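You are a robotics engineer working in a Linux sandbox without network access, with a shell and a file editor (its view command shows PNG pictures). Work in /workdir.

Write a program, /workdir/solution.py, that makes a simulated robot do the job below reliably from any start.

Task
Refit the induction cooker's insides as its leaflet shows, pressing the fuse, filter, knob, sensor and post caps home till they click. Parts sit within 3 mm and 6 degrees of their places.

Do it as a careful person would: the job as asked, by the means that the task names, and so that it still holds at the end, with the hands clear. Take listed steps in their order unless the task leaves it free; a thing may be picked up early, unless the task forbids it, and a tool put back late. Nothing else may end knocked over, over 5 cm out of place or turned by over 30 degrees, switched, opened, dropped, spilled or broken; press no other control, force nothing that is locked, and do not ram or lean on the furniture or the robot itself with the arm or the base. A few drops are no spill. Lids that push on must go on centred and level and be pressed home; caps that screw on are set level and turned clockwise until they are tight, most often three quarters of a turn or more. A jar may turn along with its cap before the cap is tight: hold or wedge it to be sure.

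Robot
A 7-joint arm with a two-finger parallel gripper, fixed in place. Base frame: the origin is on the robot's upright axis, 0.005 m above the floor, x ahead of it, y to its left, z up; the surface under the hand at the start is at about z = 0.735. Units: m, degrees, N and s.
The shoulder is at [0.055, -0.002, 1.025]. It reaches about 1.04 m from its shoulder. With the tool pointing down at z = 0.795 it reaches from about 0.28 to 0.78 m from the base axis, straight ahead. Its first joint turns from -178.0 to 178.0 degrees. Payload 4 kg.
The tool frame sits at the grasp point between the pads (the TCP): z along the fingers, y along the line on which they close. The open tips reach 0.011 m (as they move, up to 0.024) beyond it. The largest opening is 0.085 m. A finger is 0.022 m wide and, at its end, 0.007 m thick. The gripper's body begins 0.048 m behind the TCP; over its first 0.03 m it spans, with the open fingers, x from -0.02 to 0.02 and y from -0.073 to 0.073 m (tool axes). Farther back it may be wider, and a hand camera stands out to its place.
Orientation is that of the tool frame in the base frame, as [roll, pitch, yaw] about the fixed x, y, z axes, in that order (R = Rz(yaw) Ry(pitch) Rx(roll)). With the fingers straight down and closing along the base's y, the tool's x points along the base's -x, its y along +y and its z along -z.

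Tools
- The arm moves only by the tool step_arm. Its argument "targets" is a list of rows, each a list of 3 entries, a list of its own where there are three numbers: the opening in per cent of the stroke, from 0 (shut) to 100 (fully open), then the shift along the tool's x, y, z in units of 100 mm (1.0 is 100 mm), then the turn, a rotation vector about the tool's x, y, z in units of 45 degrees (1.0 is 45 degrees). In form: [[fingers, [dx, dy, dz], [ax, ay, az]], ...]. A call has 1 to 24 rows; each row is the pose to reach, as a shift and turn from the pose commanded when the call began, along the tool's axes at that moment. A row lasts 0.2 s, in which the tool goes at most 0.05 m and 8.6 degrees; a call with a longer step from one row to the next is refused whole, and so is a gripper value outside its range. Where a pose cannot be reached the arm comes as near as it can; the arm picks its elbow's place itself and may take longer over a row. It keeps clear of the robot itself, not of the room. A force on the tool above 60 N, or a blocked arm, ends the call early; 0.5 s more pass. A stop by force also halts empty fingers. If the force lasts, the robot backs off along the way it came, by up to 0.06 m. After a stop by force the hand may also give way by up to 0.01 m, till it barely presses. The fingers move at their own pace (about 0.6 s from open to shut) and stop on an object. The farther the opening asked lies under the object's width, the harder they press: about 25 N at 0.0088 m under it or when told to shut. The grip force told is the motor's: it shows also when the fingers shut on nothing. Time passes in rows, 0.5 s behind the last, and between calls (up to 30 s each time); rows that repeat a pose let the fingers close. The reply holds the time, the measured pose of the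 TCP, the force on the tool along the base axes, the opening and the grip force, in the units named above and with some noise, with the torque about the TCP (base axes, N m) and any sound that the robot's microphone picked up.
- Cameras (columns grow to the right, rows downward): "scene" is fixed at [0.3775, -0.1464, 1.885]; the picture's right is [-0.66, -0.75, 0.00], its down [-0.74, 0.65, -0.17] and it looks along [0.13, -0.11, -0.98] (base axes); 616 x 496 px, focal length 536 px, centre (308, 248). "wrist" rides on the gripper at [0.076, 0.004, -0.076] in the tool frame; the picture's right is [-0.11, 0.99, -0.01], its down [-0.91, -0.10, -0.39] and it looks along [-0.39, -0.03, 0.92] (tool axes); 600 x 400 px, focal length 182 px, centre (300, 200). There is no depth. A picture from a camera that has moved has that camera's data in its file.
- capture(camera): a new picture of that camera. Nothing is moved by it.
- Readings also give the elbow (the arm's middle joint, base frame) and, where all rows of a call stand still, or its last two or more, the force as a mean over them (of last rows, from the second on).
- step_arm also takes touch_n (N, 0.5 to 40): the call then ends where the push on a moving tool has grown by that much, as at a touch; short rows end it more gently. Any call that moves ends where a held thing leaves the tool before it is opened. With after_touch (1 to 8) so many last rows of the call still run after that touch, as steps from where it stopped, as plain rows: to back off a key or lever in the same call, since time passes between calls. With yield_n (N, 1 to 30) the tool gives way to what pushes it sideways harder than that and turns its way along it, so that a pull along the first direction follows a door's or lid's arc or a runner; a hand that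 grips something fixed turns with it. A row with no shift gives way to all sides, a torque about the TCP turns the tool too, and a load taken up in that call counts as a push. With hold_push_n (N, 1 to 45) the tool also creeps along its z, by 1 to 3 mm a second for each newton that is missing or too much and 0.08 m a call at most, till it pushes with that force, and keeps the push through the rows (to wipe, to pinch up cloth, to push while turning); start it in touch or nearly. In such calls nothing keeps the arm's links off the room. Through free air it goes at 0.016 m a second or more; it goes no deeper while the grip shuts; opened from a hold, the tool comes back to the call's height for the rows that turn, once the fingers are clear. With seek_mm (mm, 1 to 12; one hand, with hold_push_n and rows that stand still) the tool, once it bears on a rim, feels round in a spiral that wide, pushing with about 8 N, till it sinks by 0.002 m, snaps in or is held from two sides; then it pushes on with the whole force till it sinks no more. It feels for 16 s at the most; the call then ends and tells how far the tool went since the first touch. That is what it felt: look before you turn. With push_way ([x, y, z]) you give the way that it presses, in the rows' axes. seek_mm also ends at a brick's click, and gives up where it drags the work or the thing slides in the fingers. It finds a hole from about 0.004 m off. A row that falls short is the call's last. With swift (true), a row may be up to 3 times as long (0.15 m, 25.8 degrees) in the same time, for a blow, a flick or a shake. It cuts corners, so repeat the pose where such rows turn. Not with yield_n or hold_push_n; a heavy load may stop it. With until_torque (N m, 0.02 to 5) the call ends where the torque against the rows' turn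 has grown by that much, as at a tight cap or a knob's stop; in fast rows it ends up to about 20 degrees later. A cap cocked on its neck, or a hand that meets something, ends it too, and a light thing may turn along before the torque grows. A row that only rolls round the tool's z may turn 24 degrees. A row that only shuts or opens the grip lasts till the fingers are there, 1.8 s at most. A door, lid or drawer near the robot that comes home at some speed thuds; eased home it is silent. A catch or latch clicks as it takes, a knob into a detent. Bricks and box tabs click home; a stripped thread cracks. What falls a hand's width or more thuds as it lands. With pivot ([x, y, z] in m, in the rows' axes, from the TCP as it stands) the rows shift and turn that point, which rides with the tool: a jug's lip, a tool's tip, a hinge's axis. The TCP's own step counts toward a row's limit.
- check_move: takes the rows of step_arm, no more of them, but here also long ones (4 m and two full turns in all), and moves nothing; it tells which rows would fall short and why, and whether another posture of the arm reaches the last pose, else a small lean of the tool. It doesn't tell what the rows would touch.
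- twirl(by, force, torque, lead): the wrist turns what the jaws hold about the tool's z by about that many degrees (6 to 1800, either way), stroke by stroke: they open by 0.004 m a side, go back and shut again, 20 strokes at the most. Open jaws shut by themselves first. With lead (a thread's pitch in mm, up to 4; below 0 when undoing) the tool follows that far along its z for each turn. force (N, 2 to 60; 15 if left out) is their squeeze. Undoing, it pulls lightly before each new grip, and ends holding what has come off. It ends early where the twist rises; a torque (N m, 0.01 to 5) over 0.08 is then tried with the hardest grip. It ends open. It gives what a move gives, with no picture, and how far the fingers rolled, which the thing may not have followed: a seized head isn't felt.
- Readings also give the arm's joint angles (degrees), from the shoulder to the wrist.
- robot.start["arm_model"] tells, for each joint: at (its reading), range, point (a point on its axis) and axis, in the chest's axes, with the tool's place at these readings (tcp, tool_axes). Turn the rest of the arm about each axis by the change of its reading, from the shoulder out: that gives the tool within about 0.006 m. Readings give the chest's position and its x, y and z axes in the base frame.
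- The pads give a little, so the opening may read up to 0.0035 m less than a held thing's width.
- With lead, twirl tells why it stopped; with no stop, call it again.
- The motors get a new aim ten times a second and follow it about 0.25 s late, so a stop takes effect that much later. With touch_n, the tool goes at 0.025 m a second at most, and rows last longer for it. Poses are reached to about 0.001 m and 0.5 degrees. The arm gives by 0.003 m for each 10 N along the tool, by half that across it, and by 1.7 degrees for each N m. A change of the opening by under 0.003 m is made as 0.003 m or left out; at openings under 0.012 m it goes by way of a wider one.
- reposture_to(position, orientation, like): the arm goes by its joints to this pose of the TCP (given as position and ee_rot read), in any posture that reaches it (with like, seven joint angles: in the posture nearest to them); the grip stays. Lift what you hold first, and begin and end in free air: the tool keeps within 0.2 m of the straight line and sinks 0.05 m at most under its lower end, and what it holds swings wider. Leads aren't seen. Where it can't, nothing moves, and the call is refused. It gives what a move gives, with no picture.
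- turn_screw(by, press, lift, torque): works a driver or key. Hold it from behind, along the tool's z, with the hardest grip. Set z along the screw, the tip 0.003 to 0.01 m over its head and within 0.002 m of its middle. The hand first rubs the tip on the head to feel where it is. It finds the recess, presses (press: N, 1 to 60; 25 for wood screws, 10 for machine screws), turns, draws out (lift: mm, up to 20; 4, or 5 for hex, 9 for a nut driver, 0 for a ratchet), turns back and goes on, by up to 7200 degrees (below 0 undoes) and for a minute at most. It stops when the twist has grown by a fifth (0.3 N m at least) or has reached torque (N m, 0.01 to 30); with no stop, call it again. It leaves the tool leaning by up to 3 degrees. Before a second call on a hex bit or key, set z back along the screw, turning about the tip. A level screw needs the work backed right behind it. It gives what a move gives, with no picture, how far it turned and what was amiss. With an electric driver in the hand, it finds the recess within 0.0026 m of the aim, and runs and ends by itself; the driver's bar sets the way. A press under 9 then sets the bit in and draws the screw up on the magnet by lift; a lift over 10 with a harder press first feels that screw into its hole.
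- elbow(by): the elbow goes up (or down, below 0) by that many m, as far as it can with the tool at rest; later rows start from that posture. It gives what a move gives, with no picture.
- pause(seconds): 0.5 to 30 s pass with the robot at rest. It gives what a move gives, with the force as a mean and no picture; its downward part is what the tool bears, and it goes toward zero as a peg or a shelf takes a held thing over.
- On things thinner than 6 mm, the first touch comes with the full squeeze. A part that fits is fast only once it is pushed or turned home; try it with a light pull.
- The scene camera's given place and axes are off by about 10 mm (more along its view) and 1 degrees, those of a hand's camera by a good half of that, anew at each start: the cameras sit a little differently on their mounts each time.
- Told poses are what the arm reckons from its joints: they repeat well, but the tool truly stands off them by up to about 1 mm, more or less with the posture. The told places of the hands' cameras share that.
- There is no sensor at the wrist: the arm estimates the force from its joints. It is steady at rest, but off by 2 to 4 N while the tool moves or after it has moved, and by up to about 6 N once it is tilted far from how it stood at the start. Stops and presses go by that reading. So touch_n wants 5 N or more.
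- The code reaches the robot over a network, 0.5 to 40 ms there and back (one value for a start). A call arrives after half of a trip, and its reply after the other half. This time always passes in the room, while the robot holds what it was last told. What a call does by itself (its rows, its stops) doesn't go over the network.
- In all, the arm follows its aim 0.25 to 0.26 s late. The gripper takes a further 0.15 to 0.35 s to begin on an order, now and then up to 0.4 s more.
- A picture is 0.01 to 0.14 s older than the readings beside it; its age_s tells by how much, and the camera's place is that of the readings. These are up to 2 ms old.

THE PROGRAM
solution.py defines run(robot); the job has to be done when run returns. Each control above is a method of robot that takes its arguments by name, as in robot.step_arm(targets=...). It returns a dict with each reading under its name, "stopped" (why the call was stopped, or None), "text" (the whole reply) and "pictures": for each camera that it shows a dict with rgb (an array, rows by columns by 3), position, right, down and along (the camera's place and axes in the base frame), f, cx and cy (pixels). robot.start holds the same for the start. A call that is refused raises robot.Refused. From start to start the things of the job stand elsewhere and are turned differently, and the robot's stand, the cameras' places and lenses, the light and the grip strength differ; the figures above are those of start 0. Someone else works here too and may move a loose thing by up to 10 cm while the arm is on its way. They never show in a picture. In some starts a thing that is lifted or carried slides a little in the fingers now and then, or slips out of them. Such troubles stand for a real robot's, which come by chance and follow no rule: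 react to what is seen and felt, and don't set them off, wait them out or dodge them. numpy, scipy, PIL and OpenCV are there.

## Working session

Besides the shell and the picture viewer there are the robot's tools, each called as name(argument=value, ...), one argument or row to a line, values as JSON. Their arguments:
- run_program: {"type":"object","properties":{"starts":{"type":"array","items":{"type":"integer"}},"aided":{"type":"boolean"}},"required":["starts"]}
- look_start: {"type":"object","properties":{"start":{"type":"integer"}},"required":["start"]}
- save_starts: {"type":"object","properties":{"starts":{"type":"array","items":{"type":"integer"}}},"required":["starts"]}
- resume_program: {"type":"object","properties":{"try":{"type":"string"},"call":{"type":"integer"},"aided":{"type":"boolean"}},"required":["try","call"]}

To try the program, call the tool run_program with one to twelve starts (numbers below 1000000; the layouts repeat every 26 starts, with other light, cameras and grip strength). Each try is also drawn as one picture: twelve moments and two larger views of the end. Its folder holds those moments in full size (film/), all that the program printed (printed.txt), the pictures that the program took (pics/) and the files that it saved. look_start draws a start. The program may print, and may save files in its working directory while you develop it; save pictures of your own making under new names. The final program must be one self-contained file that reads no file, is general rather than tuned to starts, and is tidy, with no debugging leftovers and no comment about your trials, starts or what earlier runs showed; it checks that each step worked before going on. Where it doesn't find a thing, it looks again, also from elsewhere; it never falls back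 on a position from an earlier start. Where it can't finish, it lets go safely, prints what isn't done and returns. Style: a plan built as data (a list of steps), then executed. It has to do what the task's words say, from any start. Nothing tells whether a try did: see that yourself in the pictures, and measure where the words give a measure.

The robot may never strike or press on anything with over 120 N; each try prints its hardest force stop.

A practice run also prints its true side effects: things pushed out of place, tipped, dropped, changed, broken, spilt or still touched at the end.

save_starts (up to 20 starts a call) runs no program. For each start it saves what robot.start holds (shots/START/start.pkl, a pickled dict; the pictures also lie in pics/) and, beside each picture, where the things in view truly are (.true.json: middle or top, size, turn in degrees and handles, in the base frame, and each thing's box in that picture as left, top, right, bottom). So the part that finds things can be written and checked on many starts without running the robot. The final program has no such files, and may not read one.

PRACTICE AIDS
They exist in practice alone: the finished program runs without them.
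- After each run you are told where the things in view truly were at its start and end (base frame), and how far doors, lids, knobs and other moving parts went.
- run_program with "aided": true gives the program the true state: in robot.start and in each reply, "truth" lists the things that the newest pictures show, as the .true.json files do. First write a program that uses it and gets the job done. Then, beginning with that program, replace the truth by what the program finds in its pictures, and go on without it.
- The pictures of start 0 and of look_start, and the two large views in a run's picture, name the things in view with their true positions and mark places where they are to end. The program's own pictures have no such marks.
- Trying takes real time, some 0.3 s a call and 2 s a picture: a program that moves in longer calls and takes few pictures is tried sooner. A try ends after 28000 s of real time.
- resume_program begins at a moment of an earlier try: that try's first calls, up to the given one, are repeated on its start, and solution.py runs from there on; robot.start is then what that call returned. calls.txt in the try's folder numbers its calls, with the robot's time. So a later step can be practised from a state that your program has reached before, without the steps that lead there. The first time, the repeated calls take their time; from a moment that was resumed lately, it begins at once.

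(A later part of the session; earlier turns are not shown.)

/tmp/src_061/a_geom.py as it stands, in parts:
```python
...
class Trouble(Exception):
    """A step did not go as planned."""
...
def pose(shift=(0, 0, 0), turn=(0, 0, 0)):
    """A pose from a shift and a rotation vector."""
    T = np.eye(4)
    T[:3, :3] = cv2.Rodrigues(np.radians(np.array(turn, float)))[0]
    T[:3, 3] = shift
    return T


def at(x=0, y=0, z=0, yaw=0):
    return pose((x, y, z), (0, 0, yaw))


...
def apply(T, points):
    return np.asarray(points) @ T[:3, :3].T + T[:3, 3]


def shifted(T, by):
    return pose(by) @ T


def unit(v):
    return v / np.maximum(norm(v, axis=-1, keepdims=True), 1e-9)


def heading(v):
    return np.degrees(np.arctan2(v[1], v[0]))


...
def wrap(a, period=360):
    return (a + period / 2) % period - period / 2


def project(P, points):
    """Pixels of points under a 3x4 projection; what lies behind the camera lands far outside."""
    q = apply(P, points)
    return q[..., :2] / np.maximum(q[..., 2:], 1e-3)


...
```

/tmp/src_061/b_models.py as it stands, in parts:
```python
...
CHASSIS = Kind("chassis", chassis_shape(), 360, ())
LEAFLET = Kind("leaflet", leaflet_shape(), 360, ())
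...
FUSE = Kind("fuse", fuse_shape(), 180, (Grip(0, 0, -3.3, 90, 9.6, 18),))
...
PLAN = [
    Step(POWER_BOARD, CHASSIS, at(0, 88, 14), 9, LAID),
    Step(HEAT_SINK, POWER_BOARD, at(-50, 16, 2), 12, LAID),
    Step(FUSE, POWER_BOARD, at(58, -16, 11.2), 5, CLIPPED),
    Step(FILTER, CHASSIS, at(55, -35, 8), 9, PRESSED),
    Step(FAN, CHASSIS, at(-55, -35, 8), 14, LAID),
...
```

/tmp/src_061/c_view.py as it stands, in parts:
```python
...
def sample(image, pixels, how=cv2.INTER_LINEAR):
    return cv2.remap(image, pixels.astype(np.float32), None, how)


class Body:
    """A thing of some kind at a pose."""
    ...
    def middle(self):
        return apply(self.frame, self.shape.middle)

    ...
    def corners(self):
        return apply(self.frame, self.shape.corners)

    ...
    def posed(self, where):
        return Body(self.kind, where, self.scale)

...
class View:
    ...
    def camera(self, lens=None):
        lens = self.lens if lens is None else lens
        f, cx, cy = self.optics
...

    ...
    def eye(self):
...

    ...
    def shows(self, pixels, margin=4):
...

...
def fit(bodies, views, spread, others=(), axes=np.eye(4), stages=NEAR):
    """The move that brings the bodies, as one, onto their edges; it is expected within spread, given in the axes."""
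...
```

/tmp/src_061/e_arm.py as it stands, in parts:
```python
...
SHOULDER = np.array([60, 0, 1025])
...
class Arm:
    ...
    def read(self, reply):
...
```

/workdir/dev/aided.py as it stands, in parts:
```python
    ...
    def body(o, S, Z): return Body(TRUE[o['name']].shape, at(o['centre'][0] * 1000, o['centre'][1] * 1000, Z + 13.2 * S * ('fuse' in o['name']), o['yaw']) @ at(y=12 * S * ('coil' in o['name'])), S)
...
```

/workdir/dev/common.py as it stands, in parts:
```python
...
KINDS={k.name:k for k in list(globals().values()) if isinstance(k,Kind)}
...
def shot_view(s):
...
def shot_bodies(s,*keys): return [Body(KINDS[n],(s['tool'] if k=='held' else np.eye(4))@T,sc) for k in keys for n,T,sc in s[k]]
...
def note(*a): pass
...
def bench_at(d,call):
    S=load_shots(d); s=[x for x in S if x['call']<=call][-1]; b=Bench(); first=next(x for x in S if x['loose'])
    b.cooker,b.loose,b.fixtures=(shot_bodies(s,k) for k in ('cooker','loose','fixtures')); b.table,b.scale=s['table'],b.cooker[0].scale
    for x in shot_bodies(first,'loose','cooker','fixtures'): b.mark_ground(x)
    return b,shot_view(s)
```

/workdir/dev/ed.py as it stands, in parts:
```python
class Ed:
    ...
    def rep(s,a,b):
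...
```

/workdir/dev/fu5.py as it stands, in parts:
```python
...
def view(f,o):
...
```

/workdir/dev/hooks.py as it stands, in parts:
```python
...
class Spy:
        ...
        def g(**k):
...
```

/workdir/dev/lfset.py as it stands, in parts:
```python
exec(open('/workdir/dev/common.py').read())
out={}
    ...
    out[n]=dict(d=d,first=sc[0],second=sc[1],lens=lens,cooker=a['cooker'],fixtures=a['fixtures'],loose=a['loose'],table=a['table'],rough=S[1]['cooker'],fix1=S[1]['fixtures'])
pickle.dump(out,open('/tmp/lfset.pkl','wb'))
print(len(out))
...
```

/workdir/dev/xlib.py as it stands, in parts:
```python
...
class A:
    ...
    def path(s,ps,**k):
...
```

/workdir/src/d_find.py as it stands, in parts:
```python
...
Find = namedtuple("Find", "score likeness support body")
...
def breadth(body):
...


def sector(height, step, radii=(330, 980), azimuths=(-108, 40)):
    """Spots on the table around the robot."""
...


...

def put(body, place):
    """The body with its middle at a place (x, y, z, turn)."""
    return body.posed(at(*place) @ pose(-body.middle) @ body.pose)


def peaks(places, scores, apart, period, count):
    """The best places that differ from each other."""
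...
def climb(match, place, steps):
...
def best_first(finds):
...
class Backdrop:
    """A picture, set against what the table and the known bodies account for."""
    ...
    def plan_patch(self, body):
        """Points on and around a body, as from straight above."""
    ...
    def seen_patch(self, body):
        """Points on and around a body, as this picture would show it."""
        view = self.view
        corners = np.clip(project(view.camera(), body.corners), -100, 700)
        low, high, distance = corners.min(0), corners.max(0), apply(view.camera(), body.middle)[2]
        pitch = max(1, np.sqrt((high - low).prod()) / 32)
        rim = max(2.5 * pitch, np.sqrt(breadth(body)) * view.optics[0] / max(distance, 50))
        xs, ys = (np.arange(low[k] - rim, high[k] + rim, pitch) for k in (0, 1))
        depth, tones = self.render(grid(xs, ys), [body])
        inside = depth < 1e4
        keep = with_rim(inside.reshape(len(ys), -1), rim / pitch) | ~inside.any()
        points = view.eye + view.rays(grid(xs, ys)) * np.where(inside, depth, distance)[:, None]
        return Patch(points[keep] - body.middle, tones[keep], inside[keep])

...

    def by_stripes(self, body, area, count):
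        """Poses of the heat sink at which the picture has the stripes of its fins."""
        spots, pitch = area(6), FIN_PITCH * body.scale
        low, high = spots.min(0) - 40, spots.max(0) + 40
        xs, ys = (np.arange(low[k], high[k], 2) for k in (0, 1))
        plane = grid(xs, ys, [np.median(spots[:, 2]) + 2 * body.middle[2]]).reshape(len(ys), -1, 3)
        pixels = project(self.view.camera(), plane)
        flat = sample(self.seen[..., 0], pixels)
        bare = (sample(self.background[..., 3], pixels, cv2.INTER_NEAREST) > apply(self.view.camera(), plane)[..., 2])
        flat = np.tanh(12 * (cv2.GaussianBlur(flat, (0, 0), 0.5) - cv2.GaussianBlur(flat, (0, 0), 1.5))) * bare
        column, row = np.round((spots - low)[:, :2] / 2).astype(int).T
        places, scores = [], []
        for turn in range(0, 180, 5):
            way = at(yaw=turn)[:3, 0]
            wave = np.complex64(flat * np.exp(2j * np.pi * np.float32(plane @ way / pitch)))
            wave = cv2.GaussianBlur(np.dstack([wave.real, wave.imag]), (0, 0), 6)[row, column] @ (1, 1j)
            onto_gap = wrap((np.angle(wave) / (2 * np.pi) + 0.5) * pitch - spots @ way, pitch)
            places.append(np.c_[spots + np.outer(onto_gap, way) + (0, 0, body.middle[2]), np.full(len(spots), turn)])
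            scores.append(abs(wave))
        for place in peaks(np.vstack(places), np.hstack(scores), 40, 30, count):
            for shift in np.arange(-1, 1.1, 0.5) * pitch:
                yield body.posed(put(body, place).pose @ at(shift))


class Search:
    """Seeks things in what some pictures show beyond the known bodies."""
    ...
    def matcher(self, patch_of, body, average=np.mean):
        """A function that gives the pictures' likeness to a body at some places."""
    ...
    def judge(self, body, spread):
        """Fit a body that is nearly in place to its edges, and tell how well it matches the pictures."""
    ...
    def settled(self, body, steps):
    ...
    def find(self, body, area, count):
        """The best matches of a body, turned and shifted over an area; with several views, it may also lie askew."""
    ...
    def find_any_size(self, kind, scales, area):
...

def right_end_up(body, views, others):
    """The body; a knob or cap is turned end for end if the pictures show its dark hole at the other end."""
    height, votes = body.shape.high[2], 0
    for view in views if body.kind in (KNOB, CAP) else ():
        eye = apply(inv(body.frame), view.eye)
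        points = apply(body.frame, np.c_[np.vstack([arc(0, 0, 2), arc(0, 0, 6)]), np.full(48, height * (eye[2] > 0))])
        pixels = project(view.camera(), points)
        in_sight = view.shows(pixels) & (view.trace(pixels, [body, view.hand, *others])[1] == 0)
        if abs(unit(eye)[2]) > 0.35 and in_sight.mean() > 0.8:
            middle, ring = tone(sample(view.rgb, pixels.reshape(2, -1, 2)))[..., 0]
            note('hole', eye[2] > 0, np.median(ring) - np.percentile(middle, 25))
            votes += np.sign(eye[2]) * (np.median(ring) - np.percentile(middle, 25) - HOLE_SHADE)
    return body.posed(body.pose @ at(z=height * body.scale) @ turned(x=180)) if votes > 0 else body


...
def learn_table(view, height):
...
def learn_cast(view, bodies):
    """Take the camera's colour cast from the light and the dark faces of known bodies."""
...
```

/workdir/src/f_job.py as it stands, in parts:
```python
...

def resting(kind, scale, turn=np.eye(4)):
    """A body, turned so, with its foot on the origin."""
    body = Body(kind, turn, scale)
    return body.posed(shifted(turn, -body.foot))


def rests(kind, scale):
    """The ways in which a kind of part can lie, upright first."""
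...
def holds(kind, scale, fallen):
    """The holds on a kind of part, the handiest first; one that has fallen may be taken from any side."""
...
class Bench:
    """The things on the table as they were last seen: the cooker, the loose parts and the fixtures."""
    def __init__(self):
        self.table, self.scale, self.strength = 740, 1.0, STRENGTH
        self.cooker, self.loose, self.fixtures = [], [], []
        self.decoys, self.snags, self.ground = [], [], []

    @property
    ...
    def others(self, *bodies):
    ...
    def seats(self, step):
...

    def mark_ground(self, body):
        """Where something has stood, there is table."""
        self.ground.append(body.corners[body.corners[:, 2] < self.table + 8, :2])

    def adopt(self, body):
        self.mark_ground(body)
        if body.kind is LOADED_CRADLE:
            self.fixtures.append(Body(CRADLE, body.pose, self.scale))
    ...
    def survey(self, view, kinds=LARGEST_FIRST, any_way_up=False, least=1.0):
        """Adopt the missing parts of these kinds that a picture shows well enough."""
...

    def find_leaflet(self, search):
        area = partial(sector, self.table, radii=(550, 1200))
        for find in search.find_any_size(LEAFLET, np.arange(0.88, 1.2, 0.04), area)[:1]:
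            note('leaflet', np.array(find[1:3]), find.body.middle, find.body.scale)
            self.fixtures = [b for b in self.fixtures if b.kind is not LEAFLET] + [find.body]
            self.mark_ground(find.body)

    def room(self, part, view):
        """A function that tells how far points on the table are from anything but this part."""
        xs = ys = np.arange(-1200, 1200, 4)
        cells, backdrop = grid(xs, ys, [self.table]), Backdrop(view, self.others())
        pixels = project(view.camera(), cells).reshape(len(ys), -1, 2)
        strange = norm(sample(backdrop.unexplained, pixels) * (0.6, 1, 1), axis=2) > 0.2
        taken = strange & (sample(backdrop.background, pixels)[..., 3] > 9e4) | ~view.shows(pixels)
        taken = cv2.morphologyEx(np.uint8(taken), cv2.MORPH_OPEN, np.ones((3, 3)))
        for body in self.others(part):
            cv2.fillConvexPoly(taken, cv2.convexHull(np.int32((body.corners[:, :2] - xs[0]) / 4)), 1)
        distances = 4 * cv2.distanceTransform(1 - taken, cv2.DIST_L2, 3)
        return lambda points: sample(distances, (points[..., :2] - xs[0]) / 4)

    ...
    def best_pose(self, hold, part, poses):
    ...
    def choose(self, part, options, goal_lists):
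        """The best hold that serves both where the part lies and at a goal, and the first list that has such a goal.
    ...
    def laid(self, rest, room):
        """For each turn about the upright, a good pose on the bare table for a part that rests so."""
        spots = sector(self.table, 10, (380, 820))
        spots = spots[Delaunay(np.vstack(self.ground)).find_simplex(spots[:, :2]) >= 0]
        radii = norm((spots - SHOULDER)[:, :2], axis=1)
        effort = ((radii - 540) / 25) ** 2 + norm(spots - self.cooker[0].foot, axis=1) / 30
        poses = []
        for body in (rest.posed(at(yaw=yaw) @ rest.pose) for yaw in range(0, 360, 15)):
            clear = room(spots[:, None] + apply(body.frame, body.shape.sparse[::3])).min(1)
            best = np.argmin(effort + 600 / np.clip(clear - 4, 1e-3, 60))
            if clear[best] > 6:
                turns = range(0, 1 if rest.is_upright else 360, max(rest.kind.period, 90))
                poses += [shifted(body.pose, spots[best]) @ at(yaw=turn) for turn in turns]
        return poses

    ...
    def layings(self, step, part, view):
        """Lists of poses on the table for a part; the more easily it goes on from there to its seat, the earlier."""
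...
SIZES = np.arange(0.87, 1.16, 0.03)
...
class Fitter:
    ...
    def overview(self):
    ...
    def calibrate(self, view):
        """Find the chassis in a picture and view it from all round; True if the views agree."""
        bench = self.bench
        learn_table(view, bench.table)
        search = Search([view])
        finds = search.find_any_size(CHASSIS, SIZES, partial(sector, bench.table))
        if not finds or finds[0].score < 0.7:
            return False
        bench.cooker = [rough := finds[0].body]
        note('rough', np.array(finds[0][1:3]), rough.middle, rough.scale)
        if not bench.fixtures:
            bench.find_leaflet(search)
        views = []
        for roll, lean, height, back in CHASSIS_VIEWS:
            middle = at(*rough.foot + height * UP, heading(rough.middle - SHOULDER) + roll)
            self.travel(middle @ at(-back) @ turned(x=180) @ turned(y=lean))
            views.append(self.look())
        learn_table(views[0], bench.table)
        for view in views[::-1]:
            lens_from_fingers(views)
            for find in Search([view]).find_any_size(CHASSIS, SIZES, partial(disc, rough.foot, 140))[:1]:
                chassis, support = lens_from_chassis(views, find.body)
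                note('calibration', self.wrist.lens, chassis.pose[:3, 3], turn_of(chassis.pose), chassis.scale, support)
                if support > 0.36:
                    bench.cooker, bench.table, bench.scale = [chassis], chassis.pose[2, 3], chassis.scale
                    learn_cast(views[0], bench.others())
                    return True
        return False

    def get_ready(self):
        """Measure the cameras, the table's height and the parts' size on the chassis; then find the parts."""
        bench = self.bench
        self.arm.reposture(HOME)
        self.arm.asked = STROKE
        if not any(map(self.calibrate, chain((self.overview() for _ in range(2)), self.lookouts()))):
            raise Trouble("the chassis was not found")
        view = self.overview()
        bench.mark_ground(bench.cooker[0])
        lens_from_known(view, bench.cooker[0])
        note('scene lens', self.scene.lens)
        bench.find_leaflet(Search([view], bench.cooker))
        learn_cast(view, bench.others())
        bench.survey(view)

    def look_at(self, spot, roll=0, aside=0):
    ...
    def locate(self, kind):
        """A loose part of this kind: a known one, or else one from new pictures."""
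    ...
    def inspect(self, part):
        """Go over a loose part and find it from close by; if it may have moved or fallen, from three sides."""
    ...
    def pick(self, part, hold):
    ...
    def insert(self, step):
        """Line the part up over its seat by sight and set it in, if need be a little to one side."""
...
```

```bash
cd /workdir && export OMP_NUM_THREADS=1 && cat > /tmp/lf2.py <<'E'
exec(open('/workdir/dev/common.py').read())
D=pickle.load(open('/tmp/lfset.pkl','rb'))
for n,tr in ((26168,(634,-587,-39)),(26277,(597,-653,-50))):
    o=D[n]
    for key in ('first','second'):
        s=o[key]; v=shot_view(s); known=[]; table=740
        if key=='second': v.lens[:]=o['lens']; known=[Body(KINDS[a],T,sc) for a,T,sc in o['cooker']]; table=o['table']
        else: learn_table(v,740)
        se=Search([v],known)
        for sc in (.96,1.04):
            b=Body(LEAFLET,at(tr[0],tr[1],table,tr[2]-90),sc)
            b=se.settled(b,(12,12,0,3)); f=se.judge(b,b.play)
            b0=resting(LEAFLET,sc)
            m=se.matcher(Backdrop.plan_patch,b0)([np.r_[f.body.middle,heading(f.body.pose[:,0])]])
            print(n,key,sc,np.array(f[:3]),m,f.body.pose[:2,3])
        t=time.time();fs=se.find(Body(LEAFLET,np.eye(4),1.02),partial(sector,table,radii=(550,1200)),3)
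        for f in fs: print('   ',np.array(f[:3]),f.body.pose[:2,3],heading(f.body.pose[:,1]))
        print(time.time()-t)
E
python3 /tmp/lf2.py; sed -n 1,171p src/a_geom.py | grep -n "^def \|^[A-Z_]* =" ; cat src/e_arm.py
```

```text
26168 first 0.96 [0.78 0.38 0.4 ] [0.38] [ 628.61 -594.07]
26168 first 1.04 [0.39 0.26 0.13] [0.35] [ 622.04 -584.82]
    [0.84 0.44 0.4 ] [  170.53 -1025.36] 48.926222911680064
    [0.77 0.37 0.4 ] [ -24.26 -859.17] 49.854747900699685
    [0.43 0.3  0.13] [ 624.97 -596.66] -38.23498606491824
3.13287353515625
26168 second 0.96 [0.79 0.37 0.42] [0.41] [ 634.58 -587.98]
26168 second 1.04 [0.42 0.29 0.14] [0.38] [ 627.23 -578.47]
    [0.61 0.54 0.07] [ 513.32 -447.39] -135.8727662419031
    [0.59 0.53 0.06] [ 551.64 -363.78] -123.0088018089491
    [0.55 0.48 0.07] [ 484.16 -390.97] -102.74600996048193
3.6082088947296143
26277 first 0.96 [0.74 0.47 0.26] [0.4] [ 560.77 -656.38]
26277 first 1.04 [0.69 0.48 0.21] [0.49] [ 556.87 -650.26]
    [0.96 0.54 0.41] [ 554.46 -654.81] -49.605363607664614
    [0.42 0.27 0.15] [ 785.58 -692.7 ] -57.27709911972861
    [0.32 0.28 0.04] [  494.91 -1002.99] -58.15261842398092
4.372490406036377
26277 second 0.96 [0.78 0.48 0.3 ] [0.36] [ 597.14 -650.72]
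26277 second 1.04 [0.72 0.48 0.23] [0.52] [ 594.05 -642.51]
    [0.91 0.22 0.69] [ 607.64 -658.3 ] 129.35252304216453
    [0.91 0.55 0.36] [ 593.98 -647.17] -50.69047048222433
    [0.33 0.28 0.05] [  546.96 -1005.89] -56.16286332738838
3.548886299133301
28:UP = np.array([0, 0, 1.0])
31:def pose(shift=(0, 0, 0), turn=(0, 0, 0)):
39:def at(x=0, y=0, z=0, yaw=0):
43:def turned(x=0, y=0, z=0):
47:def turn_of(T):
51:def apply(T, points):
55:def shifted(T, by):
59:def unit(v):
63:def heading(v):
67:def angle(u, v):
71:def wrap(a, period=360):
75:def project(P, points):
86:def prism(outline, z0, z1, colour, top=None):
93:def arc(x, y, r, first=0, last=345, n=24):
98:def box(x, y, length, width, z0, z1, colour, corner=0):
105:def rod(x, y, r, z0, z1, colour, top_r=None, n=24):
110:def moved(T, *solids):


# ---------------------------------------------------------------- the arm

SHOULDER = np.array([60, 0, 1025])
WRIST = (0, 0, -309.5)
UPPER_ARM, FOREARM = 420.8, 314.3
REACH = 716
STRENGTH = 33
STROKE = 85


def polar(T):
    """A tool pose about the first joint: azimuth, radius, height, roll, and its lean sideways and inward."""
    azimuth = heading(T[:3, 3] - SHOULDER)
    local = at(yaw=-azimuth) @ T
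    lean = unit(np.cross(-UP, local[:3, 2])) * angle(-UP, local[:3, 2])
    roll = heading((turned(*-lean) @ local)[:, 0])
    return np.array([azimuth, norm((T[:3, 3] - SHOULDER)[:2]), T[2, 3], roll, *lean[:2]])


def from_polar(azimuth, radius, height, roll=0, sideways=0, inward=0):
    place = at(*SHOULDER[:2], 0, azimuth) @ at(radius, 0, height)
    return place @ turned(sideways, inward) @ at(yaw=roll) @ turned(x=180)


def stretch(T):
    return norm(apply(T, WRIST) - SHOULDER)


def strain(T, weight):
    """The torque (N m) that the shoulder needs to hold the arm and a load at this tool pose."""
    wrist, distance = apply(T, WRIST) - SHOULDER, stretch(T)
    bend = np.arccos(min(1, (UPPER_ARM ** 2 + distance ** 2 - FOREARM ** 2) / (2 * UPPER_ARM * distance)))
    elbow = UPPER_ARM * np.sin(np.arccos(wrist[2] / distance) - bend)
    return (19.4 * (elbow + norm(wrist[:2])) + (10 + weight) * (T[:3, 3] - SHOULDER)[:2] @ unit(wrist[:2])) / 1000


def give(T):
    """How the tool yields to each newton from below: upward, and outward as the arm swings about the shoulder."""
    outward = (T[:3, 3] - SHOULDER) * (1, 1, 0)
    return (0.15 + (norm(outward) / 760) ** 2) * (UP + unit(outward) / 3)


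def raised(T, by):
    return shifted(T, by * UP)


def sweep(first, last, pace):
    """Poses from one polar pose to another, easing in and out, each within a row of the one before."""
    count = 2
    while True:
        poses = [from_polar(*(first + (last - first) * (1 - np.cos(t)) / 2)) for t in np.linspace(0, np.pi, count + 1)]
        steps = [inv(a) @ b for a, b in zip(poses, poses[1:])]
        excess = max(max(norm(s[:3, 3]) / pace, norm(turn_of(s)) / 7.8) for s in steps)
        if excess <= 1:
            return poses[1:]
        count = max(count + 1, int(count * excess))


class Arm:
    """The robot's controls, in terms of tool poses in the base frame."""

    def __init__(self, robot):
        self.robot = robot
        self.clicked = False
        self.read(robot.start)
        self.asked, self.unloaded = self.opening, self.force

    def read(self, reply):
        self.pose = pose(np.array(reply["position"]) * 1000)
        self.pose[:3, :3] = Rotation.from_euler("xyz", reply["ee_rot"], degrees=True).as_matrix()
        self.opening = float(np.clip(reply["gripper_width"] * 1000, 0, STROKE))
        self.force, self.joints = np.array(reply["wrist_force"]), reply["joint angles"]
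        self.stopped = reply.get("stopped")
        heard = str(reply.get("heard"))
        self.clicked = self.clicked + heard.count("snap") + heard.count("click") > heard.count("pop")

    @property
    def polar(self):
        here = polar(self.pose)
        here[3] = self.joints[6] + wrap(here[3] - self.joints[6])
        return here

    @property
    def is_twisted(self):
        return self.joints[5] < 0 or abs(self.joints[4]) > 90 or abs(self.joints[2]) > 70

    def follow(self, poses, **options):
        """Go through the poses, a row each; False if something stopped the arm."""
        for first in range(0, len(poses), 24):
            steps = [inv(self.pose) @ T for T in poses[first:first + 24]]
            rows = [[100 * self.asked / STROKE, (s[:3, 3] / 100).tolist(), (turn_of(s) / 45).tolist()] for s in steps]
            self.read(self.robot.step_arm(targets=rows, **options))
            if self.stopped or norm((self.pose - poses[first:first + 24][-1])[:3, 3]) > 15:
                return False
        return True

    def line(self, goal, pace, rest=0, **options):
        """Go straight to the goal at so many mm a row, then rest for some rows."""
        step = inv(self.pose) @ goal
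        count = int(max(norm(step[:3, 3]) / pace, norm(turn_of(step)) / 6)) + 1
        poses = [self.pose @ pose(step[:3, 3] * t, turn_of(step) * t) for t in np.arange(1, count + 1) / count]
        return self.follow(poses + [goal] * rest, **options)

    def lower(self, goal):
        """Go down past a pose till the hand or its load touches; gives the height left over that pose."""
        self.pause()
        self.unloaded = self.force
        self.line(raised(goal, -6.5), 1.2, touch_n=8)
        self.pause()
        height = self.pose[2, 3] - goal[2, 3]
        note('lowered', (self.pose - goal)[:3, 3], self.force[2] - self.unloaded[2])
        self.ease()
        return height

    def land(self, goal, way):
        """Lower the tool, and again while it comes down off its aim along a level way; gives the height left."""
        height = self.lower(goal)
        for _ in range(4):
            if abs((self.pose - goal)[:3, 3] @ way) > 0.35 and height > 3.3 and not self.clicked:
                self.line(raised(goal, height + 4), 3)
                height = self.lower(goal)
        return height

    def ease(self):
        """Take most of the push off what the hand bears on."""
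        load = self.force[2] - self.unloaded[2]
        if load > 4:
            self.line(shifted(self.pose, (load - 3) * give(self.pose)), 4)

    def push(self, force, rub=0):
        """Push straight down, straining to and fro along the pads by so much."""
        along, way = at(yaw=heading(self.pose[:, 0]))[:3, 0], -unit(give(self.pose))
        swings = np.r_[np.zeros(7), np.sin(np.linspace(0, 2 * np.pi, 16 if rub else 0))]
        self.follow([shifted(self.pose, rub * swing * along) for swing in swings],
                    hold_push_n=force, push_way=(way @ self.pose[:3, :3]).tolist())

    def press(self, forces, rub=0, floor=0):
        """Push with one force after another till something clicks or the tool sinks to a floor; True if it does."""
        for force in forces:
            if not self.clicked and self.pose[2, 3] > floor:
                self.push(force, rub)
                note('pressed', force, self.pose[:3, 3], self.force)
        sunk = self.pose[2, 3] <= floor
        self.ease()
        return self.clicked or sunk

    def rock_out(self, pivot, by):
        """Go up by so much while rocking about the x axis of a pose."""
        rocked = (pivot @ turned(x=8 * np.sin(phase)) @ inv(pivot) for phase in np.linspace(0, 8 * np.pi, 48))
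        self.follow([raised(T @ self.pose, height) for T, height in zip(rocked, np.linspace(2, by, 48))])

    def set_opening(self, opening):
        self.asked = float(np.clip(opening, 0, STROKE))
        self.follow([self.pose] * 2)

    def pause(self):
        self.read(self.robot.pause(seconds=0.5))

    def reposture(self, goal):
        """Go to a pose in free air with the elbow up."""
        angles = Rotation.from_matrix(goal[:3, :3]).as_euler("xyz", degrees=True)
        self.read(self.robot.reposture_to(position=(goal[:3, 3] / 1000).tolist(), orientation=angles.tolist(),
                                          like=[polar(goal)[0], 18, 0, 88, 0, 74, 0]))
```

```bash
cd /workdir && export OMP_NUM_THREADS=1 && cp -r src /tmp/src_062 && python3 - <<'E'
import sys; sys.path.insert(0,'dev')
from ed import Ed
with Ed('src/d_find.py') as e:
    e.rep('''    def by_stripes(self, body, area, count):''','''    def correlation(self, patch, places):
        """For each place, how far the picture there is light and dark as the body is, whatever the exposure."""
        if len(places) > 1000:
            return np.hstack([self.correlation(patch, part) for part in np.array_split(places, len(places) // 500)])
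        points, shades = patch.points[patch.inside], patch.tones[patch.inside, 0]
        pixels = np.array([project(self.view.camera() @ at(*place), points) for place in places])
        shown, seen = self.view.shows(pixels, 0), sample(self.seen[..., 0], pixels)
        seen = shown * (seen - (seen * shown).sum(1, keepdims=True) / (shown.sum(1, keepdims=True) + 1e-3))
        return seen @ unit(shades - shades.mean()) / (norm(seen, axis=1) + 0.02 * np.sqrt(len(points)))

    def by_stripes(self, body, area, count):''')
    e.rep('''def right_end_up(body, views, others):''','''def leaflet_in(view, table):
    """The best matches of the leaflet in a picture; it stands at the back and faces the robot."""
    backdrop, finds = Backdrop(view, []), []
    cards = [resting(LEAFLET, scale) for scale in np.arange(0.88, 1.2, 0.04)]
    matches = [partial(backdrop.correlation, backdrop.plan_patch(card)) for card in cards]
    spots = sector(table + cards[4].middle[2], 22, (600, 1200))
    places = np.array([(*spot, heading(spot - SHOULDER) - 90 + turn) for spot in spots for turn in range(-40, 41, 10)])
    for x, y, _, turn in peaks(places, matches[4](places), 60, 360, 3):
        for card, match in zip(cards, matches):
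            place = climb(match, np.array([x, y, table + card.middle[2], turn]), (10, 10, 0, 4))
            move, support = fit([put(card, place)], [view], card.play)
            (likeness,) = match([place])
            finds.append(Find(likeness + support, likeness, support, card.posed(move @ put(card, place).pose)))
    return best_first(finds)


def right_end_up(body, views, others):''')
    e.rep('''def put(body, place):''','''def resting(kind, scale, turn=np.eye(4)):
    """A body, turned so, with its foot on the origin."""
    body = Body(kind, turn, scale)
    return body.posed(shifted(turn, -body.foot))


def put(body, place):''')
with Ed('src/f_job.py') as e:
    e.rep('''def resting(kind, scale, turn=np.eye(4)):
    """A body, turned so, with its foot on the origin."""
    body = Body(kind, turn, scale)
    return body.posed(shifted(turn, -body.foot))


''','')
E
cat > dev/lf3.py <<'E'
exec(open('/workdir/dev/common.py').read())
D=pickle.load(open('/tmp/lfset.pkl','rb'))
ns=[int(a) for a in sys.argv[1:]] or sorted(D)
for n in ns:
    o=D[n]; ref=[T for a,T,sc in D[n%26]['fixtures'] if a=='leaflet'][0]
    for key in ('first','second'):
        s=o[key]; v=shot_view(s); table=740
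        if key=='second': v.lens[:]=o['lens']; table=o['table']
        t=time.time();fs=leaflet_in(v,table)
        f=fs[0]; oth=[g for g in fs if norm(g.body.middle-f.body.middle)>60][:1]
        print(n,key,np.array(f[:3]),'%.2f'%f.body.scale,(f.body.pose-ref)[:2,3].round(),'%.0f'%wrap(heading(f.body.pose[:,1])-heading(ref[:,1])),[np.array(g[:3]) for g in oth],'%.1fs'%(time.time()-t),flush=True)
E
sed -n 28,82p src/a_geom.py; python3 dev/lf3.py 26168 26277 5 18
```

```text
UP = np.array([0, 0, 1.0])


def pose(shift=(0, 0, 0), turn=(0, 0, 0)):
    """A pose from a shift and a rotation vector."""
    T = np.eye(4)
    T[:3, :3] = cv2.Rodrigues(np.radians(np.array(turn, float)))[0]
    T[:3, 3] = shift
    return T


def at(x=0, y=0, z=0, yaw=0):
    return pose((x, y, z), (0, 0, yaw))


def turned(x=0, y=0, z=0):
    return pose(turn=(x, y, z))


def turn_of(T):
    return Rotation.from_matrix(T[:3, :3]).as_rotvec(degrees=True)


def apply(T, points):
    return np.asarray(points) @ T[:3, :3].T + T[:3, 3]


def shifted(T, by):
    return pose(by) @ T


def unit(v):
    return v / np.maximum(norm(v, axis=-1, keepdims=True), 1e-9)


def heading(v):
    return np.degrees(np.arctan2(v[1], v[0]))


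def angle(u, v):
    return np.degrees(np.arccos(np.clip(np.dot(u, v), -1, 1)))


def wrap(a, period=360):
    return (a + period / 2) % period - period / 2


def project(P, points):
    """Pixels of points under a 3x4 projection; what lies behind the camera lands far outside."""
    q = apply(P, points)
    return q[..., :2] / np.maximum(q[..., 2:], 1e-3)


# ---------------------------------------------------------------- solid models

26168 first [1.08 0.68 0.4 ] 0.96 [-4. -8.] -1 [array([0.39, 0.33, 0.05])] 2.5s
26168 second [1.01 0.62 0.39] 0.96 [ 2. -2.] -0 [array([0.4 , 0.34, 0.06])] 2.4s
26277 first [1.16 0.69 0.47] 1.00 [-38.  -2.] 0 [array([0.64, 0.41, 0.24])] 2.2s
26277 second [1.1  0.69 0.41] 1.00 [1. 4.] -0 [array([0.62, 0.4 , 0.22])] 2.3s
5 first [1.1  0.72 0.38] 1.12 [  6. -11.] -1 [array([0.56, 0.35, 0.21])] 2.2s
5 second [1.14 0.71 0.43] 1.12 [2. 1.] -0 [array([0.55, 0.35, 0.2 ])] 2.5s
18 first [1.   0.68 0.32] 1.00 [-19.  -8.] -0 [array([0.56, 0.43, 0.13])] 2.5s
18 second [1.1  0.69 0.41] 1.00 [ 5. -4.] -1 [array([0.57, 0.45, 0.13])] 3.3s
```

```bash
cd /workdir && export OMP_NUM_THREADS=1 && (python3 dev/lf3.py > /tmp/lf3.txt 2>&1 &) ; awk -F'[][ ]' '$2>=330' runs/062_start26168/log.txt | cut -c1-190 | tr -s ' ' | tail -50; tail -5 runs/062_start26168/calls.txt | cut -c1-200
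```

```text
[332 98] >> step_arm {'touch_n': 8} stopped in row 22: {}
[333 98] lowered [ 0.52 -1.07 0.4 ] 0.300
[335 98] TROUBLE the hand cannot get at the power board
[340 98] cooker [-0.38 0.03 -0.19] 0.032 0.645
[340 98] seated [0. 0. 0.] 0.000 0.000 0.000 0.000
[343 99] cooker [ 0.17 -0.19 0.15] -0.042 0.674
[343 99] seated [0. 0. 0.] 0.000 0.000 0.000 0.000
[346 99] cooker [ 0.19 0.17 -0.83] -0.058 0.608
[357 103] inspect [1.42 0.84 0.58] [ 1.47 -0.25 0.51] [-0. 0. 1.] 
[370 105] examine [1.39 0.86 0.53] [-0. -0. 1.] 
[370 106] hold inf 1 False
[373 110] hold 18.892 24 ((np.float64(55.74333369414725), np.float64(65.74333369414725), 0), array([ 7.82, 554.41, 758.15, 7.49, 0.17, -0.1 ]))
[377 110] track [621.44 79.47 745.61] 0.581
[380 110] track [621.53 79.58 745.71] 0.538
[383 110] track [621.51 79.57 745.82] 0.481
[384 110] width 55.500 55.743
[387 111] aside [ 11.89 528.59 757.98 -11.89 0. 0.02] [0. 0. 1.]
[392 111] >> step_arm {'touch_n': 8} stopped in row 22: {}
[393 111] lowered [0.86 0.17 0.42] 1.100
[395 111] >> step_arm {} None {'heard': 'thud'}
[406 113] inspect [0.21 0.17 0.04] [-79.86 -19.85 0. ] [-0. -0. 1.] 
[406 113] TROUBLE the power board is not where it was seen
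[408 113] straighten [-35.5, 42.4, -87.4, 88.6, 42.4, 89.2, 35.2]
[412 113] cooker [-0.59 -0.23 0.86] 0.112 0.653
[412 113] Traceback (most recent call last):
cv2.error: OpenCV(4.12.0) /io/opencv/modules/imgproc/src/imgwarp.cpp:1713: error: (-215:Assertion failed) dst.cols < SHRT_MAX && dst.rows < SHRT_MAX && src.cols < SHRT_MAX && src.rows < SHRT
408 827.3 s step_arm
409 831.8 s reposture_to
410 834.9 s step_arm
411 835.9 s pause
412 835.9 s capture
```

```bash
cd /workdir && grep -n -E "TROUBLE|=====" runs/062_start26277/log.txt | cut -c1-120; awk '/TROUBLE/{c++} c>=1' runs/062_start26277/log.txt | cut -c1-170 | tr -s ' ' | grep -v -E " track | cooker | hole " | head -70
```

```text
21:[24 40] ===== power board
47:[108 52] ===== heat sink
62:[143 55] ===== fuse
77:[177 59] ===== filter
100:[224 62] ===== fan
115:[257 64] ===== display board
130:[290 65] ===== knob
155:[336 68] ===== sleeve
170:[370 70] ===== sleeve
185:[404 72] ===== sleeve
200:[438 74] ===== coil
215:[472 78] ===== heat sensor
238:[518 83] ===== post cap
263:[563 88] ===== post cap
272:[582 89] TROUBLE the arm was stopped on its way (stopped in row 15: the held thing left the tool; the commanded pose
399:[833 297] TROUBLE the hand cannot get at the post cap
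522:[1081 513] TROUBLE the hand cannot get at the post cap
602:[1252 602] ===== post cap
[582 89] TROUBLE the arm was stopped on its way (stopped in row 15: the held thing left the tool; the commanded pose is now the measured one)
[586 90] seated [0.04 0.06 0.33] 2.869 0.049 0.185 0.052
[589 90] seated [ 0.19 -0.18 -0.75] 2.234 -0.006 0.127 0.131
[599 93] inspect [1.49 0.87 0.66] [-108.9 -96.59 0.93] [-1. 0. 0.] 
[612 94] examine [1.37 0.84 0.57] [-1. -0. -0.] 
[614 112] hold inf 24 False
[614 112] hold inf 24 False
[614 112] hold inf 24 False
[614 112] hold inf 24 False
[614 112] hold inf 24 False
[614 124] hold inf 24 False
[614 124] hold inf 24 False
[614 124] hold inf 24 False
[614 124] hold inf 24 False
[614 124] hold inf 24 False
[614 124] hold inf 24 False
[614 124] hold inf 24 False
[614 133] hold 182.261 96 ((np.float64(16.433819741155855), np.float64(22.433819741155855), np.float64(160.0)), array([-80.07, 722.73, 763.79, -77.44, -14.64, -3.26]))
[624 133] width 16.400 16.434
[627 133] aside [-40.44 532.75 767.82 -4.06 -0.96 -14.87] [-1. 0. 0.]
[634 133] lowered [ 0.55 -0.31 -3.72] 4.400
[648 135] inspect [1.38 0.87 0.51] [-2.02 -2.15 -4. ] [-1. 0. 0.] 
[661 137] examine [1.45 0.84 0.6 ] [-1. 0. 0.] 
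[663 155] hold inf 24 False
[663 155] hold inf 24 False
[663 156] hold inf 24 False
[663 156] hold inf 24 False
[663 156] hold inf 24 False
[663 168] hold inf 24 False
[663 168] hold inf 24 False
[663 168] hold inf 24 False
[663 168] hold inf 24 False
[663 168] hold inf 24 False
[663 168] hold inf 24 False
[663 168] hold inf 24 False
[663 175] hold 150.198 96 ((np.float64(16.433819741155855), np.float64(22.433819741155855), np.float64(140.0)), array([-40.82, 538.91, 762.03, -3.39, 0. , -0. ]))
[673 175] width 16.400 16.434
[676 175] aside [-40.49 539.14 766.02 -5.93 0.11 0.09] [-1. 0. 0.]
[682 175] lowered [ 0.48 -0.22 -4.62] 2.900
[695 178] inspect [1.44 0.86 0.58] [ 1.01 2.15 -4. ] [-1. -0. -0.] 
[708 179] examine [1.45 0.84 0.61] [-1. -0. 0.] 
[710 197] hold inf 24 False
[710 197] hold inf 24 False
[710 197] hold inf 24 False
[710 197] hold inf 24 False
[710 197] hold inf 24 False
[710 207] hold inf 24 False
[710 207] hold inf 24 False
[710 207] hold inf 24 False
[710 207] hold inf 24 False
[710 208] hold inf 24 False
[710 208] hold inf 24 False
[710 208] hold inf 24 False
[710 214] hold 150.290 96 ((np.float64(16.433819741155855), np.float64(22.433819741155855), np.float64(140.0)), array([-40.27, 538.66, 762.03, -7.07, -0. , -0. ]))
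[720 214] width 16.800 16.434
[723 215] aside [-40.49 539.69 765.71 -4.66 -0.09 0.11] [-1. -0. 0.]
[729 215] lowered [-0.16 0.01 -4.11] 3.300
[742 217] inspect [1.41 0.86 0.55] [-0.3 0.49 -4. ] [-1. 0. 0.] 
[743 217] straighten [-88.2, 41.2, -85.8, 88.8, 40.8, 87.6, 36.6]
[756 218] examine [1.44 0.84 0.6 ] [-1. 0. 0.] 
[758 236] hold inf 24 False
[758 236] hold inf 24 False
[758 236] hold inf 24 False
[758 236] hold inf 24 False
[758 236] hold inf 24 False
[758 247] hold inf 24 False
[758 248] hold inf 24 False
[758 248] hold inf 24 False
[758 248] hold inf 24 False
[758 248] hold inf 24 False
```

```bash
cd /workdir && export OMP_NUM_THREADS=1 && sleep 420; wc -l /tmp/lf3.txt; tr -d '[],' < /tmp/lf3.txt | sed 's/array(//;s/)//' | awk '{print $1,$2,$3,$4,$5,$6,$7,$8,$9,$10}' > /tmp/l.txt; echo lowest score; sort -k3 -n /tmp/l.txt | head -5; echo lowest support;  sort -k5 -n /tmp/l.txt | head -3; echo best false; sort -k10 -n -r /tmp/l.txt | head -4; echo off; awk '$2=="second" && ($7*$7+$8*$8>150 || $9*$9>9)' /tmp/l.txt;  awk '$2=="first" && ($7*$7+$8*$8>2500 || $9*$9>16)' /tmp/l.txt
```

```text
199 /tmp/lf3.txt
lowest score
20146 second 0.4 0.33 0.07 0.88 346. 712. 42 0.39
20284 first 0.45 0.35 0.1 0.88 -105. 198. 16 0.35
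71 second 0.99 0.7 0.3 1.04 1. -6. 0 0.58
75 first 0.99 0.67 0.33 1.12 13. 22. 0 0.53
13 first 1. 0.7 0.29 1.00 -14. 34. -3 0.59
lowest support
20146 second 0.4 0.33 0.07 0.88 346. 712. 42 0.39
20284 first 0.45 0.35 0.1 0.88 -105. 198. 16 0.35
13 first 1. 0.7 0.29 1.00 -14. 34. -3 0.59
best false
15 first 1.11 0.73 0.38 1.04 13. -16. -0 0.78
15 second 1.16 0.73 0.43 1.04 3. -3. -0 0.75
41 second 1.21 0.75 0.46 1.04 3. -4. -0 0.74
53 second 1.22 0.76 0.46 1.04 -5. -6. -0 0.72
off
27 second 1.06 0.77 0.29 1.04 17. 5. -3 0.59
20146 second 0.4 0.33 0.07 0.88 346. 712. 42 0.39
26141 second 1.21 0.79 0.42 1.08 -2. -13. -0 0.57
20284 first 0.45 0.35 0.1 0.88 -105. 198. 16 0.35
```

```bash
cd /workdir && export OMP_NUM_THREADS=1 && python3 - <<'E'
import sys; sys.path.insert(0,'dev')
from ed import Ed
s=open('src/d_find.py').read()
a=s.index('def leaflet_in'); b=s.index('def right_end_up')
s=s[:a]+'''def leaflet_in(view, table):
    """The best match of the leaflet in a picture; it stands at the back and faces the robot."""
    backdrop, guesses, finds = Backdrop(view, []), [], []
    cards = [resting(LEAFLET, scale) for scale in np.arange(0.84, 1.22, 0.04)]
    matches = [partial(backdrop.correlation, backdrop.plan_patch(card)) for card in cards]
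    spots = sector(table + cards[4].middle[2], 20, (600, 1200))
    places = np.array([(*spot, heading(spot - SHOULDER) - 90 + turn) for spot in spots for turn in range(-40, 41, 8)])
    for x, y, _, turn in peaks(places, matches[4](places), 40, 360, 16):
        for card, match in zip(cards, matches):
            place = climb(match, np.array([x, y, table + card.middle[2], turn]), (10, 10, 0, 4))
            guesses.append((match([place])[0], put(card, place)))
    for likeness, card in sorted(guesses, key=lambda guess: -guess[0])[:4]:
        move, support = fit([card], [view], card.play)
        finds.append(Find(likeness + support, likeness, support, card.posed(move @ card.pose)))
    return best_first(finds)[0]


'''+s[b:]
open('src/d_find.py','w').write(s)
with Ed('src/d_find.py') as e:
    e.rep('''        pitch = max(1, np.sqrt((high - low).prod()) / 32)
        rim = max(2.5 * pitch, np.sqrt(breadth(body)) * view.optics[0] / max(distance, 50))
''','''        rim = np.sqrt(breadth(body)) * view.optics[0] / max(distance, 50)
        pitch = max(1, np.sqrt((high - low).prod()) / 32, np.sqrt((high - low + 2 * rim).prod()) / 100)
        rim = max(rim, 2.5 * pitch)
''')
with Ed('src/f_job.py') as e:
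    e.rep('''        self.decoys, self.snags, self.ground = [], [], []
''','''        self.decoys, self.snags = [], []
        self.ground = None  # the feet of all things as they first stood: between them there is table
''')
    e.rep('''    def mark_ground(self, body):
        """Where something has stood, there is table."""
        self.ground.append(body.corners[body.corners[:, 2] < self.table + 8, :2])

    def adopt(self, body):
        self.mark_ground(body)
''','''    def mark_ground(self):
        points = np.vstack([apply(body.frame, body.shape.sparse) for body in self.others()])
        self.ground = points[points[:, 2] < self.table + 15, :2]

    def adopt(self, body):
''')
    e.rep('''    def find_leaflet(self, search):
        area = partial(sector, self.table, radii=(550, 1200))
        for find in search.find_any_size(LEAFLET, np.arange(0.88, 1.2, 0.04), area)[:1]:
            note('leaflet', np.array(find[1:3]), find.body.middle, find.body.scale)
            self.fixtures = [b for b in self.fixtures if b.kind is not LEAFLET] + [find.body]
            self.mark_ground(find.body)

    def room(self, part, view):
        """A function that tells how far points on the table are from anything but this part."""
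''','''    def sight_leaflet(self, view):
        """Take the leaflet's pose from a picture; False if it is not to be seen there."""
        find = leaflet_in(view, self.table)
        note('leaflet', np.array(find[1:3]), find.body.middle, find.body.scale)
        if find.score > 0.8:
            self.fixtures = [b for b in self.fixtures if b.kind is not LEAFLET] + [find.body]
        return find.score > 0.8

    def room(self, part, view):
        """A function that tells how far points are from the rim of the known table and anything on it but this part."""
''')
    e.rep('''        for body in self.others(part):
            cv2.fillConvexPoly(taken, cv2.convexHull(np.int32((body.corners[:, :2] - xs[0]) / 4)), 1)
        distances = 4 * cv2.distanceTransform(1 - taken, cv2.DIST_L2, 3)
''','''
        def covered(points):
            return cv2.fillConvexPoly(0 * taken, cv2.convexHull(np.int32((points[:, :2] - xs[0]) / 4)), 1)

        free = 1 - np.max([taken, *(covered(body.corners) for body in self.others(part))], 0)
        inland = 12 * cv2.distanceTransform(cv2.dilate(covered(self.ground), np.ones((5, 5))), cv2.DIST_L2, 3)
        distances = np.minimum(4 * cv2.distanceTransform(free, cv2.DIST_L2, 3), inland)
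''')
    e.rep('''        spots = spots[Delaunay(np.vstack(self.ground)).find_simplex(spots[:, :2]) >= 0]
''','''        spots = spots[room(spots[None])[0] > 0]
''')
    e.rep('''        search = Search([view])
        finds = search.find_any_size(CHASSIS, SIZES, partial(sector, bench.table))
''','''        finds = Search([view]).find_any_size(CHASSIS, SIZES, partial(sector, bench.table))
''')
    e.rep('''        if not bench.fixtures:
            bench.find_leaflet(search)
''','''        if not bench.leaflets:
            bench.sight_leaflet(view)
''')
    e.rep('''        bench.mark_ground(bench.cooker[0])
''','')
    e.rep('''        bench.find_leaflet(Search([view], bench.cooker))
        learn_cast(view, bench.others())
        bench.survey(view)
''','''        if not bench.sight_leaflet(view) and not bench.leaflets:
            bench.sight_leaflet(self.overview())
        learn_cast(view, bench.others())
        bench.survey(view)
        bench.mark_ground()
''')
E
sed -n 1,27p src/a_geom.py; python3 - <<'E'
exec(open('/workdir/dev/common.py').read())
print(len(sector(740,10,(380,820))))
E
grep -n Delaunay src/*.py
```

```text
"""Refit the insides of an induction cooker in the order of its leaflet.

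Every part has a solid model that is fitted to the edges in the cameras' pictures: on the table, in the
fingers and in its seat.  The job is the list PLAN, which run() works through step by step.
Lengths are in mm, angles in degrees and forces in N; poses are 4x4 matrices.
"""
from collections import namedtuple
from contextlib import suppress
from copy import copy
from functools import lru_cache, partial
from itertools import chain

import cv2
import numpy as np
from numpy.linalg import inv, norm
from scipy.interpolate import NearestNDInterpolator
from scipy.spatial import Delaunay
from scipy.spatial.distance import cdist
from scipy.spatial.transform import Rotation


class Trouble(Exception):
    """A step did not go as planned."""


# ---------------------------------------------------------------- poses

6817
src/a_geom.py:17:from scipy.spatial import Delaunay
```

```bash
cd /workdir && export OMP_NUM_THREADS=1 && python3 - <<'E'
import sys; sys.path.insert(0,'dev')
from ed import Ed
with Ed('src/a_geom.py') as e:
    e.rep('from scipy.spatial import Delaunay\n','')
with Ed('src/f_job.py') as e:
    e.rep('''        free = 1 - np.max([taken, *(covered(body.corners) for body in self.others(part))], 0)
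        inland = 12 * cv2.distanceTransform(cv2.dilate(covered(self.ground), np.ones((5, 5))), cv2.DIST_L2, 3)
        distances = np.minimum(4 * cv2.distanceTransform(free, cv2.DIST_L2, 3), inland)
''','''        beyond = 1 - cv2.dilate(covered(self.ground), np.ones((7, 7)))
        free = 1 - np.max([taken, beyond, *(covered(body.corners) for body in self.others(part))], 0)
        distances = 4 * cv2.distanceTransform(free, cv2.DIST_L2, 3)
''')
    e.rep('''        bench = self.bench
        for _ in range(5):
            part = self.inspect(self.locate(step.kind))
            if part.is_upright or part.kind is FUSE:
                hold, _ = bench.choose(part, holds(part.kind, bench.scale, False), [bench.seats(step)])
                if hold:
                    return self.pick(part, hold)
''','''        bench, plain = self.bench, holds(step.kind, self.bench.scale, False)
        for _ in range(5):
            part = self.inspect(self.locate(step.kind))
            if part.is_upright or part.kind is FUSE:
                hold, _ = bench.choose(part, plain, [bench.seats(step)])
                if hold:
                    return self.pick(part, hold)
            if all(bench.best_pose(hold, part, bench.seats(step))[0] == np.inf for hold in plain):
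                raise Trouble(f"the hand cannot get at the seat of the {step.kind.name}")
''')
with Ed('dev/common.py') as e:
    e.rep("    for x in shot_bodies(first,'loose','cooker','fixtures'): b.mark_ground(x)\n","    b0=Bench(); b0.table=b.table; b0.loose=shot_bodies(first,'loose','cooker','fixtures'); b0.mark_ground(); b.ground=b0.ground\n")
with Ed('dev/lf3.py') as e:
    e.rep("fs=leaflet_in(v,table)","fs=[leaflet_in(v,table)]")
E
python3 dev/lf3.py 20146 20284 26168 26277 27
cat > /tmp/cp.py <<'E'
exec(open('/workdir/dev/common.py').read())
def note(*a): print(*a)
d='runs/062_start26277'
D=pickle.load(open('/tmp/lfset.pkl','rb'));o=D[26277];v0=shot_view(o['second']);v0.lens[:]=o['lens']
for call in (614,663):
    b,v=bench_at(d,call); b.sight_leaflet(v0)
    step=PLAN[-2]; part=b.loose[-1]; print(part.kind.name,part.pose[2,:3],part.middle)
    t=time.time()
    h,poses=b.choose(part,holds(part.kind,b.scale,True),b.layings(step,part,v))
    T=b.best_pose(h,part,poses)[1]; print(T[:3,3],T[2,:3],time.time()-t)
E
python3 /tmp/cp.py; sed -n 520,600p runs/062_start26277/log.txt | grep -v -E " track | cooker | hole |hold inf" | cut -c1-200 | tr -s ' '
```

```text
20146 first [1.07 0.68 0.39] 1.00 [-11.  15.] -0 [] 3.2s
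20146 second [1.14 0.69 0.45] 0.96 [4. 1.] -1 [] 3.3s
20284 first [1.04 0.72 0.32] 0.96 [2. 9.] 0 [] 3.1s
20284 second [1.09 0.67 0.42] 0.96 [ 4. -3.] -0 [] 3.3s
26168 first [1.08 0.68 0.4 ] 0.96 [-4. -8.] -1 [] 3.1s
26168 second [1.01 0.62 0.39] 0.96 [ 2. -2.] -0 [] 3.2s
26277 first [1.16 0.69 0.47] 1.00 [-38.  -2.] 0 [] 3.1s
26277 second [1.12 0.69 0.43] 1.00 [2. 5.] -0 [] 3.3s
27 first [1.13 0.74 0.38] 1.04 [ 5. 32.] -0 [] 3.2s
27 second [1.06 0.77 0.29] 1.04 [17.  6.] -3 [] 3.2s
leaflet [0.69 0.43] [ 649.19 -708.48  859.69] 1.0
post cap [-1.  0.  0.] [ 179.48 -714.04  742.88]
hold inf 24 False
hold inf 24 False
hold inf 24 False
hold inf 24 False
hold inf 24 False
hold inf 24 False
hold inf 24 False
hold inf 24 False
hold inf 24 False
hold inf 24 False
hold inf 24 False
hold inf 24 False
hold 182.26056336061617 96 ((np.float64(16.433819741155855), np.float64(22.433819741155855), np.float64(160.0)), array([-80.07, 722.73, 763.79, -77.44, -14.64,  -3.26]))
[ 464.82 -344.82  746.9 ] [-1.  0.  0.] 30.207409858703613
leaflet [0.69 0.43] [ 649.19 -708.48  859.69] 1.0
post cap [-1.  0.  0.] [ 467.85 -352.24  742.89]
hold inf 24 False
hold inf 24 False
hold inf 24 False
hold inf 24 False
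hold inf 24 False
hold inf 24 False
hold inf 24 False
hold inf 24 False
hold inf 24 False
hold inf 24 False
hold inf 24 False
hold 169.82657316330585 24 ((np.float64(16.433819741155855), np.float64(22.433819741155855), np.float64(120.0)), array([-40.89, 550.96, 763.8 ,  -3.32,   1.74,  29.95]))
[ 470.   -350.    738.63] [0. 0. 1.] 24.799410343170166
[1072 513] aside [-40.45 538.72 766.4 -19.99 -0.41 0.04] [-1. -0. 0.]
[1078 513] lowered [ 0.27 0.03 -4. ] 6.800
[1081 513] TROUBLE the hand cannot get at the post cap
[1086 513] seated [ 0.01 -0.07 -0.14] 3.092 0.045 0.233 0.029
[1089 514] seated [ 0.12 0.13 -0.73] 0.511 -0.007 0.128 0.122
[1101 517] inspect [1.43 0.87 0.56] [ 1.27 -0.01 -4. ] [-1. -0. 0.] 
[1114 518] examine [1.5 0.85 0.65] [-1. 0. 0.] 
[1116 558] hold 155.214 96 ((np.float64(16.433819741155855), np.float64(22.433819741155855), np.float64(140.0)), array([-40.42, 539.88, 762.04, 160.28, -0. , -0. ]))
[1127 559] width 16.800 16.434
[1130 559] aside [-41.15 532.11 766.61 27.9 -0.14 0.27] [1. 0. 0.]
[1137 559] lowered [-0.26 -0.34 -4.01] 3.400
[1150 561] inspect [1.36 0.85 0.51] [-0.34 0.45 -4. ] [-1. 0. 0.] 
[1163 562] examine [1.44 0.84 0.61] [-1. 0. -0.] 
[1165 594] hold 161.951 24 ((np.float64(16.433819741155855), np.float64(22.433819741155855), np.float64(97.0)), array([-42.12, 515.82, 761.02, 28.89, 28.99, -52.53]))
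[1175 594] width 16.400 16.434
[1178 594] aside [-39.22 528.18 763.28 99.12 -29.69 -4.93] [-0. -0. 1.]
[1183 594] >> step_arm {'touch_n': 8} stopped in row 22: {}
[1184 594] lowered [ 0.58 0.24 -2.28] 2.300
[1197 597] inspect [1.46 0.86 0.6 ] [ 0.95 -0.63 -4. ] [ 0. -0. 1.] 
[1210 598] examine [1.55 0.87 0.68] [ 0. -0. 1.] 
[1210 600] hold 22.147 24 ((np.float64(16.433819741155855), np.float64(26.433819741155855), 0), array([-41.18, 532.42, 761.74, 29.18, -0. , -0. ]))
[1221 600] width 16.800 16.434
[1228 600] held 0.778 0.541 0.370 0.354 16.800 
[1231 600] held 0.019 0.014 0.359 0.354 16.800 
[1234 601] >> step_arm {'touch_n': 8} stopped in row 11: {}
[1235 601] lowered [0.34 0. 2.03] 3.100
[1239 601] seated [-0.13 -0.16 1.3 ] 1.376 0.843 0.548 0.538
[1239 602] pressing 9.931
[1243 602] >> step_arm {'touch_n': 8} stopped in row 13: {}
[1244 602] lowered [-0.55 -0.2 1.62] -1.000
[1245 602] pressed 16 [ 332.1 -598.1 825. ] [-1.9 -1.9 16.2]
[1246 602] pressed 26 [ 331.9 -597.8 824.6] [-2.5 -0.7 26.9]
[1247 602] >> step_arm {'hold_push_n': 33} None {'heard': 'snap'}
[1247 602] pressed 33 [ 332. -597.7 823.7] [-2.7 -2.1 34.7]
```

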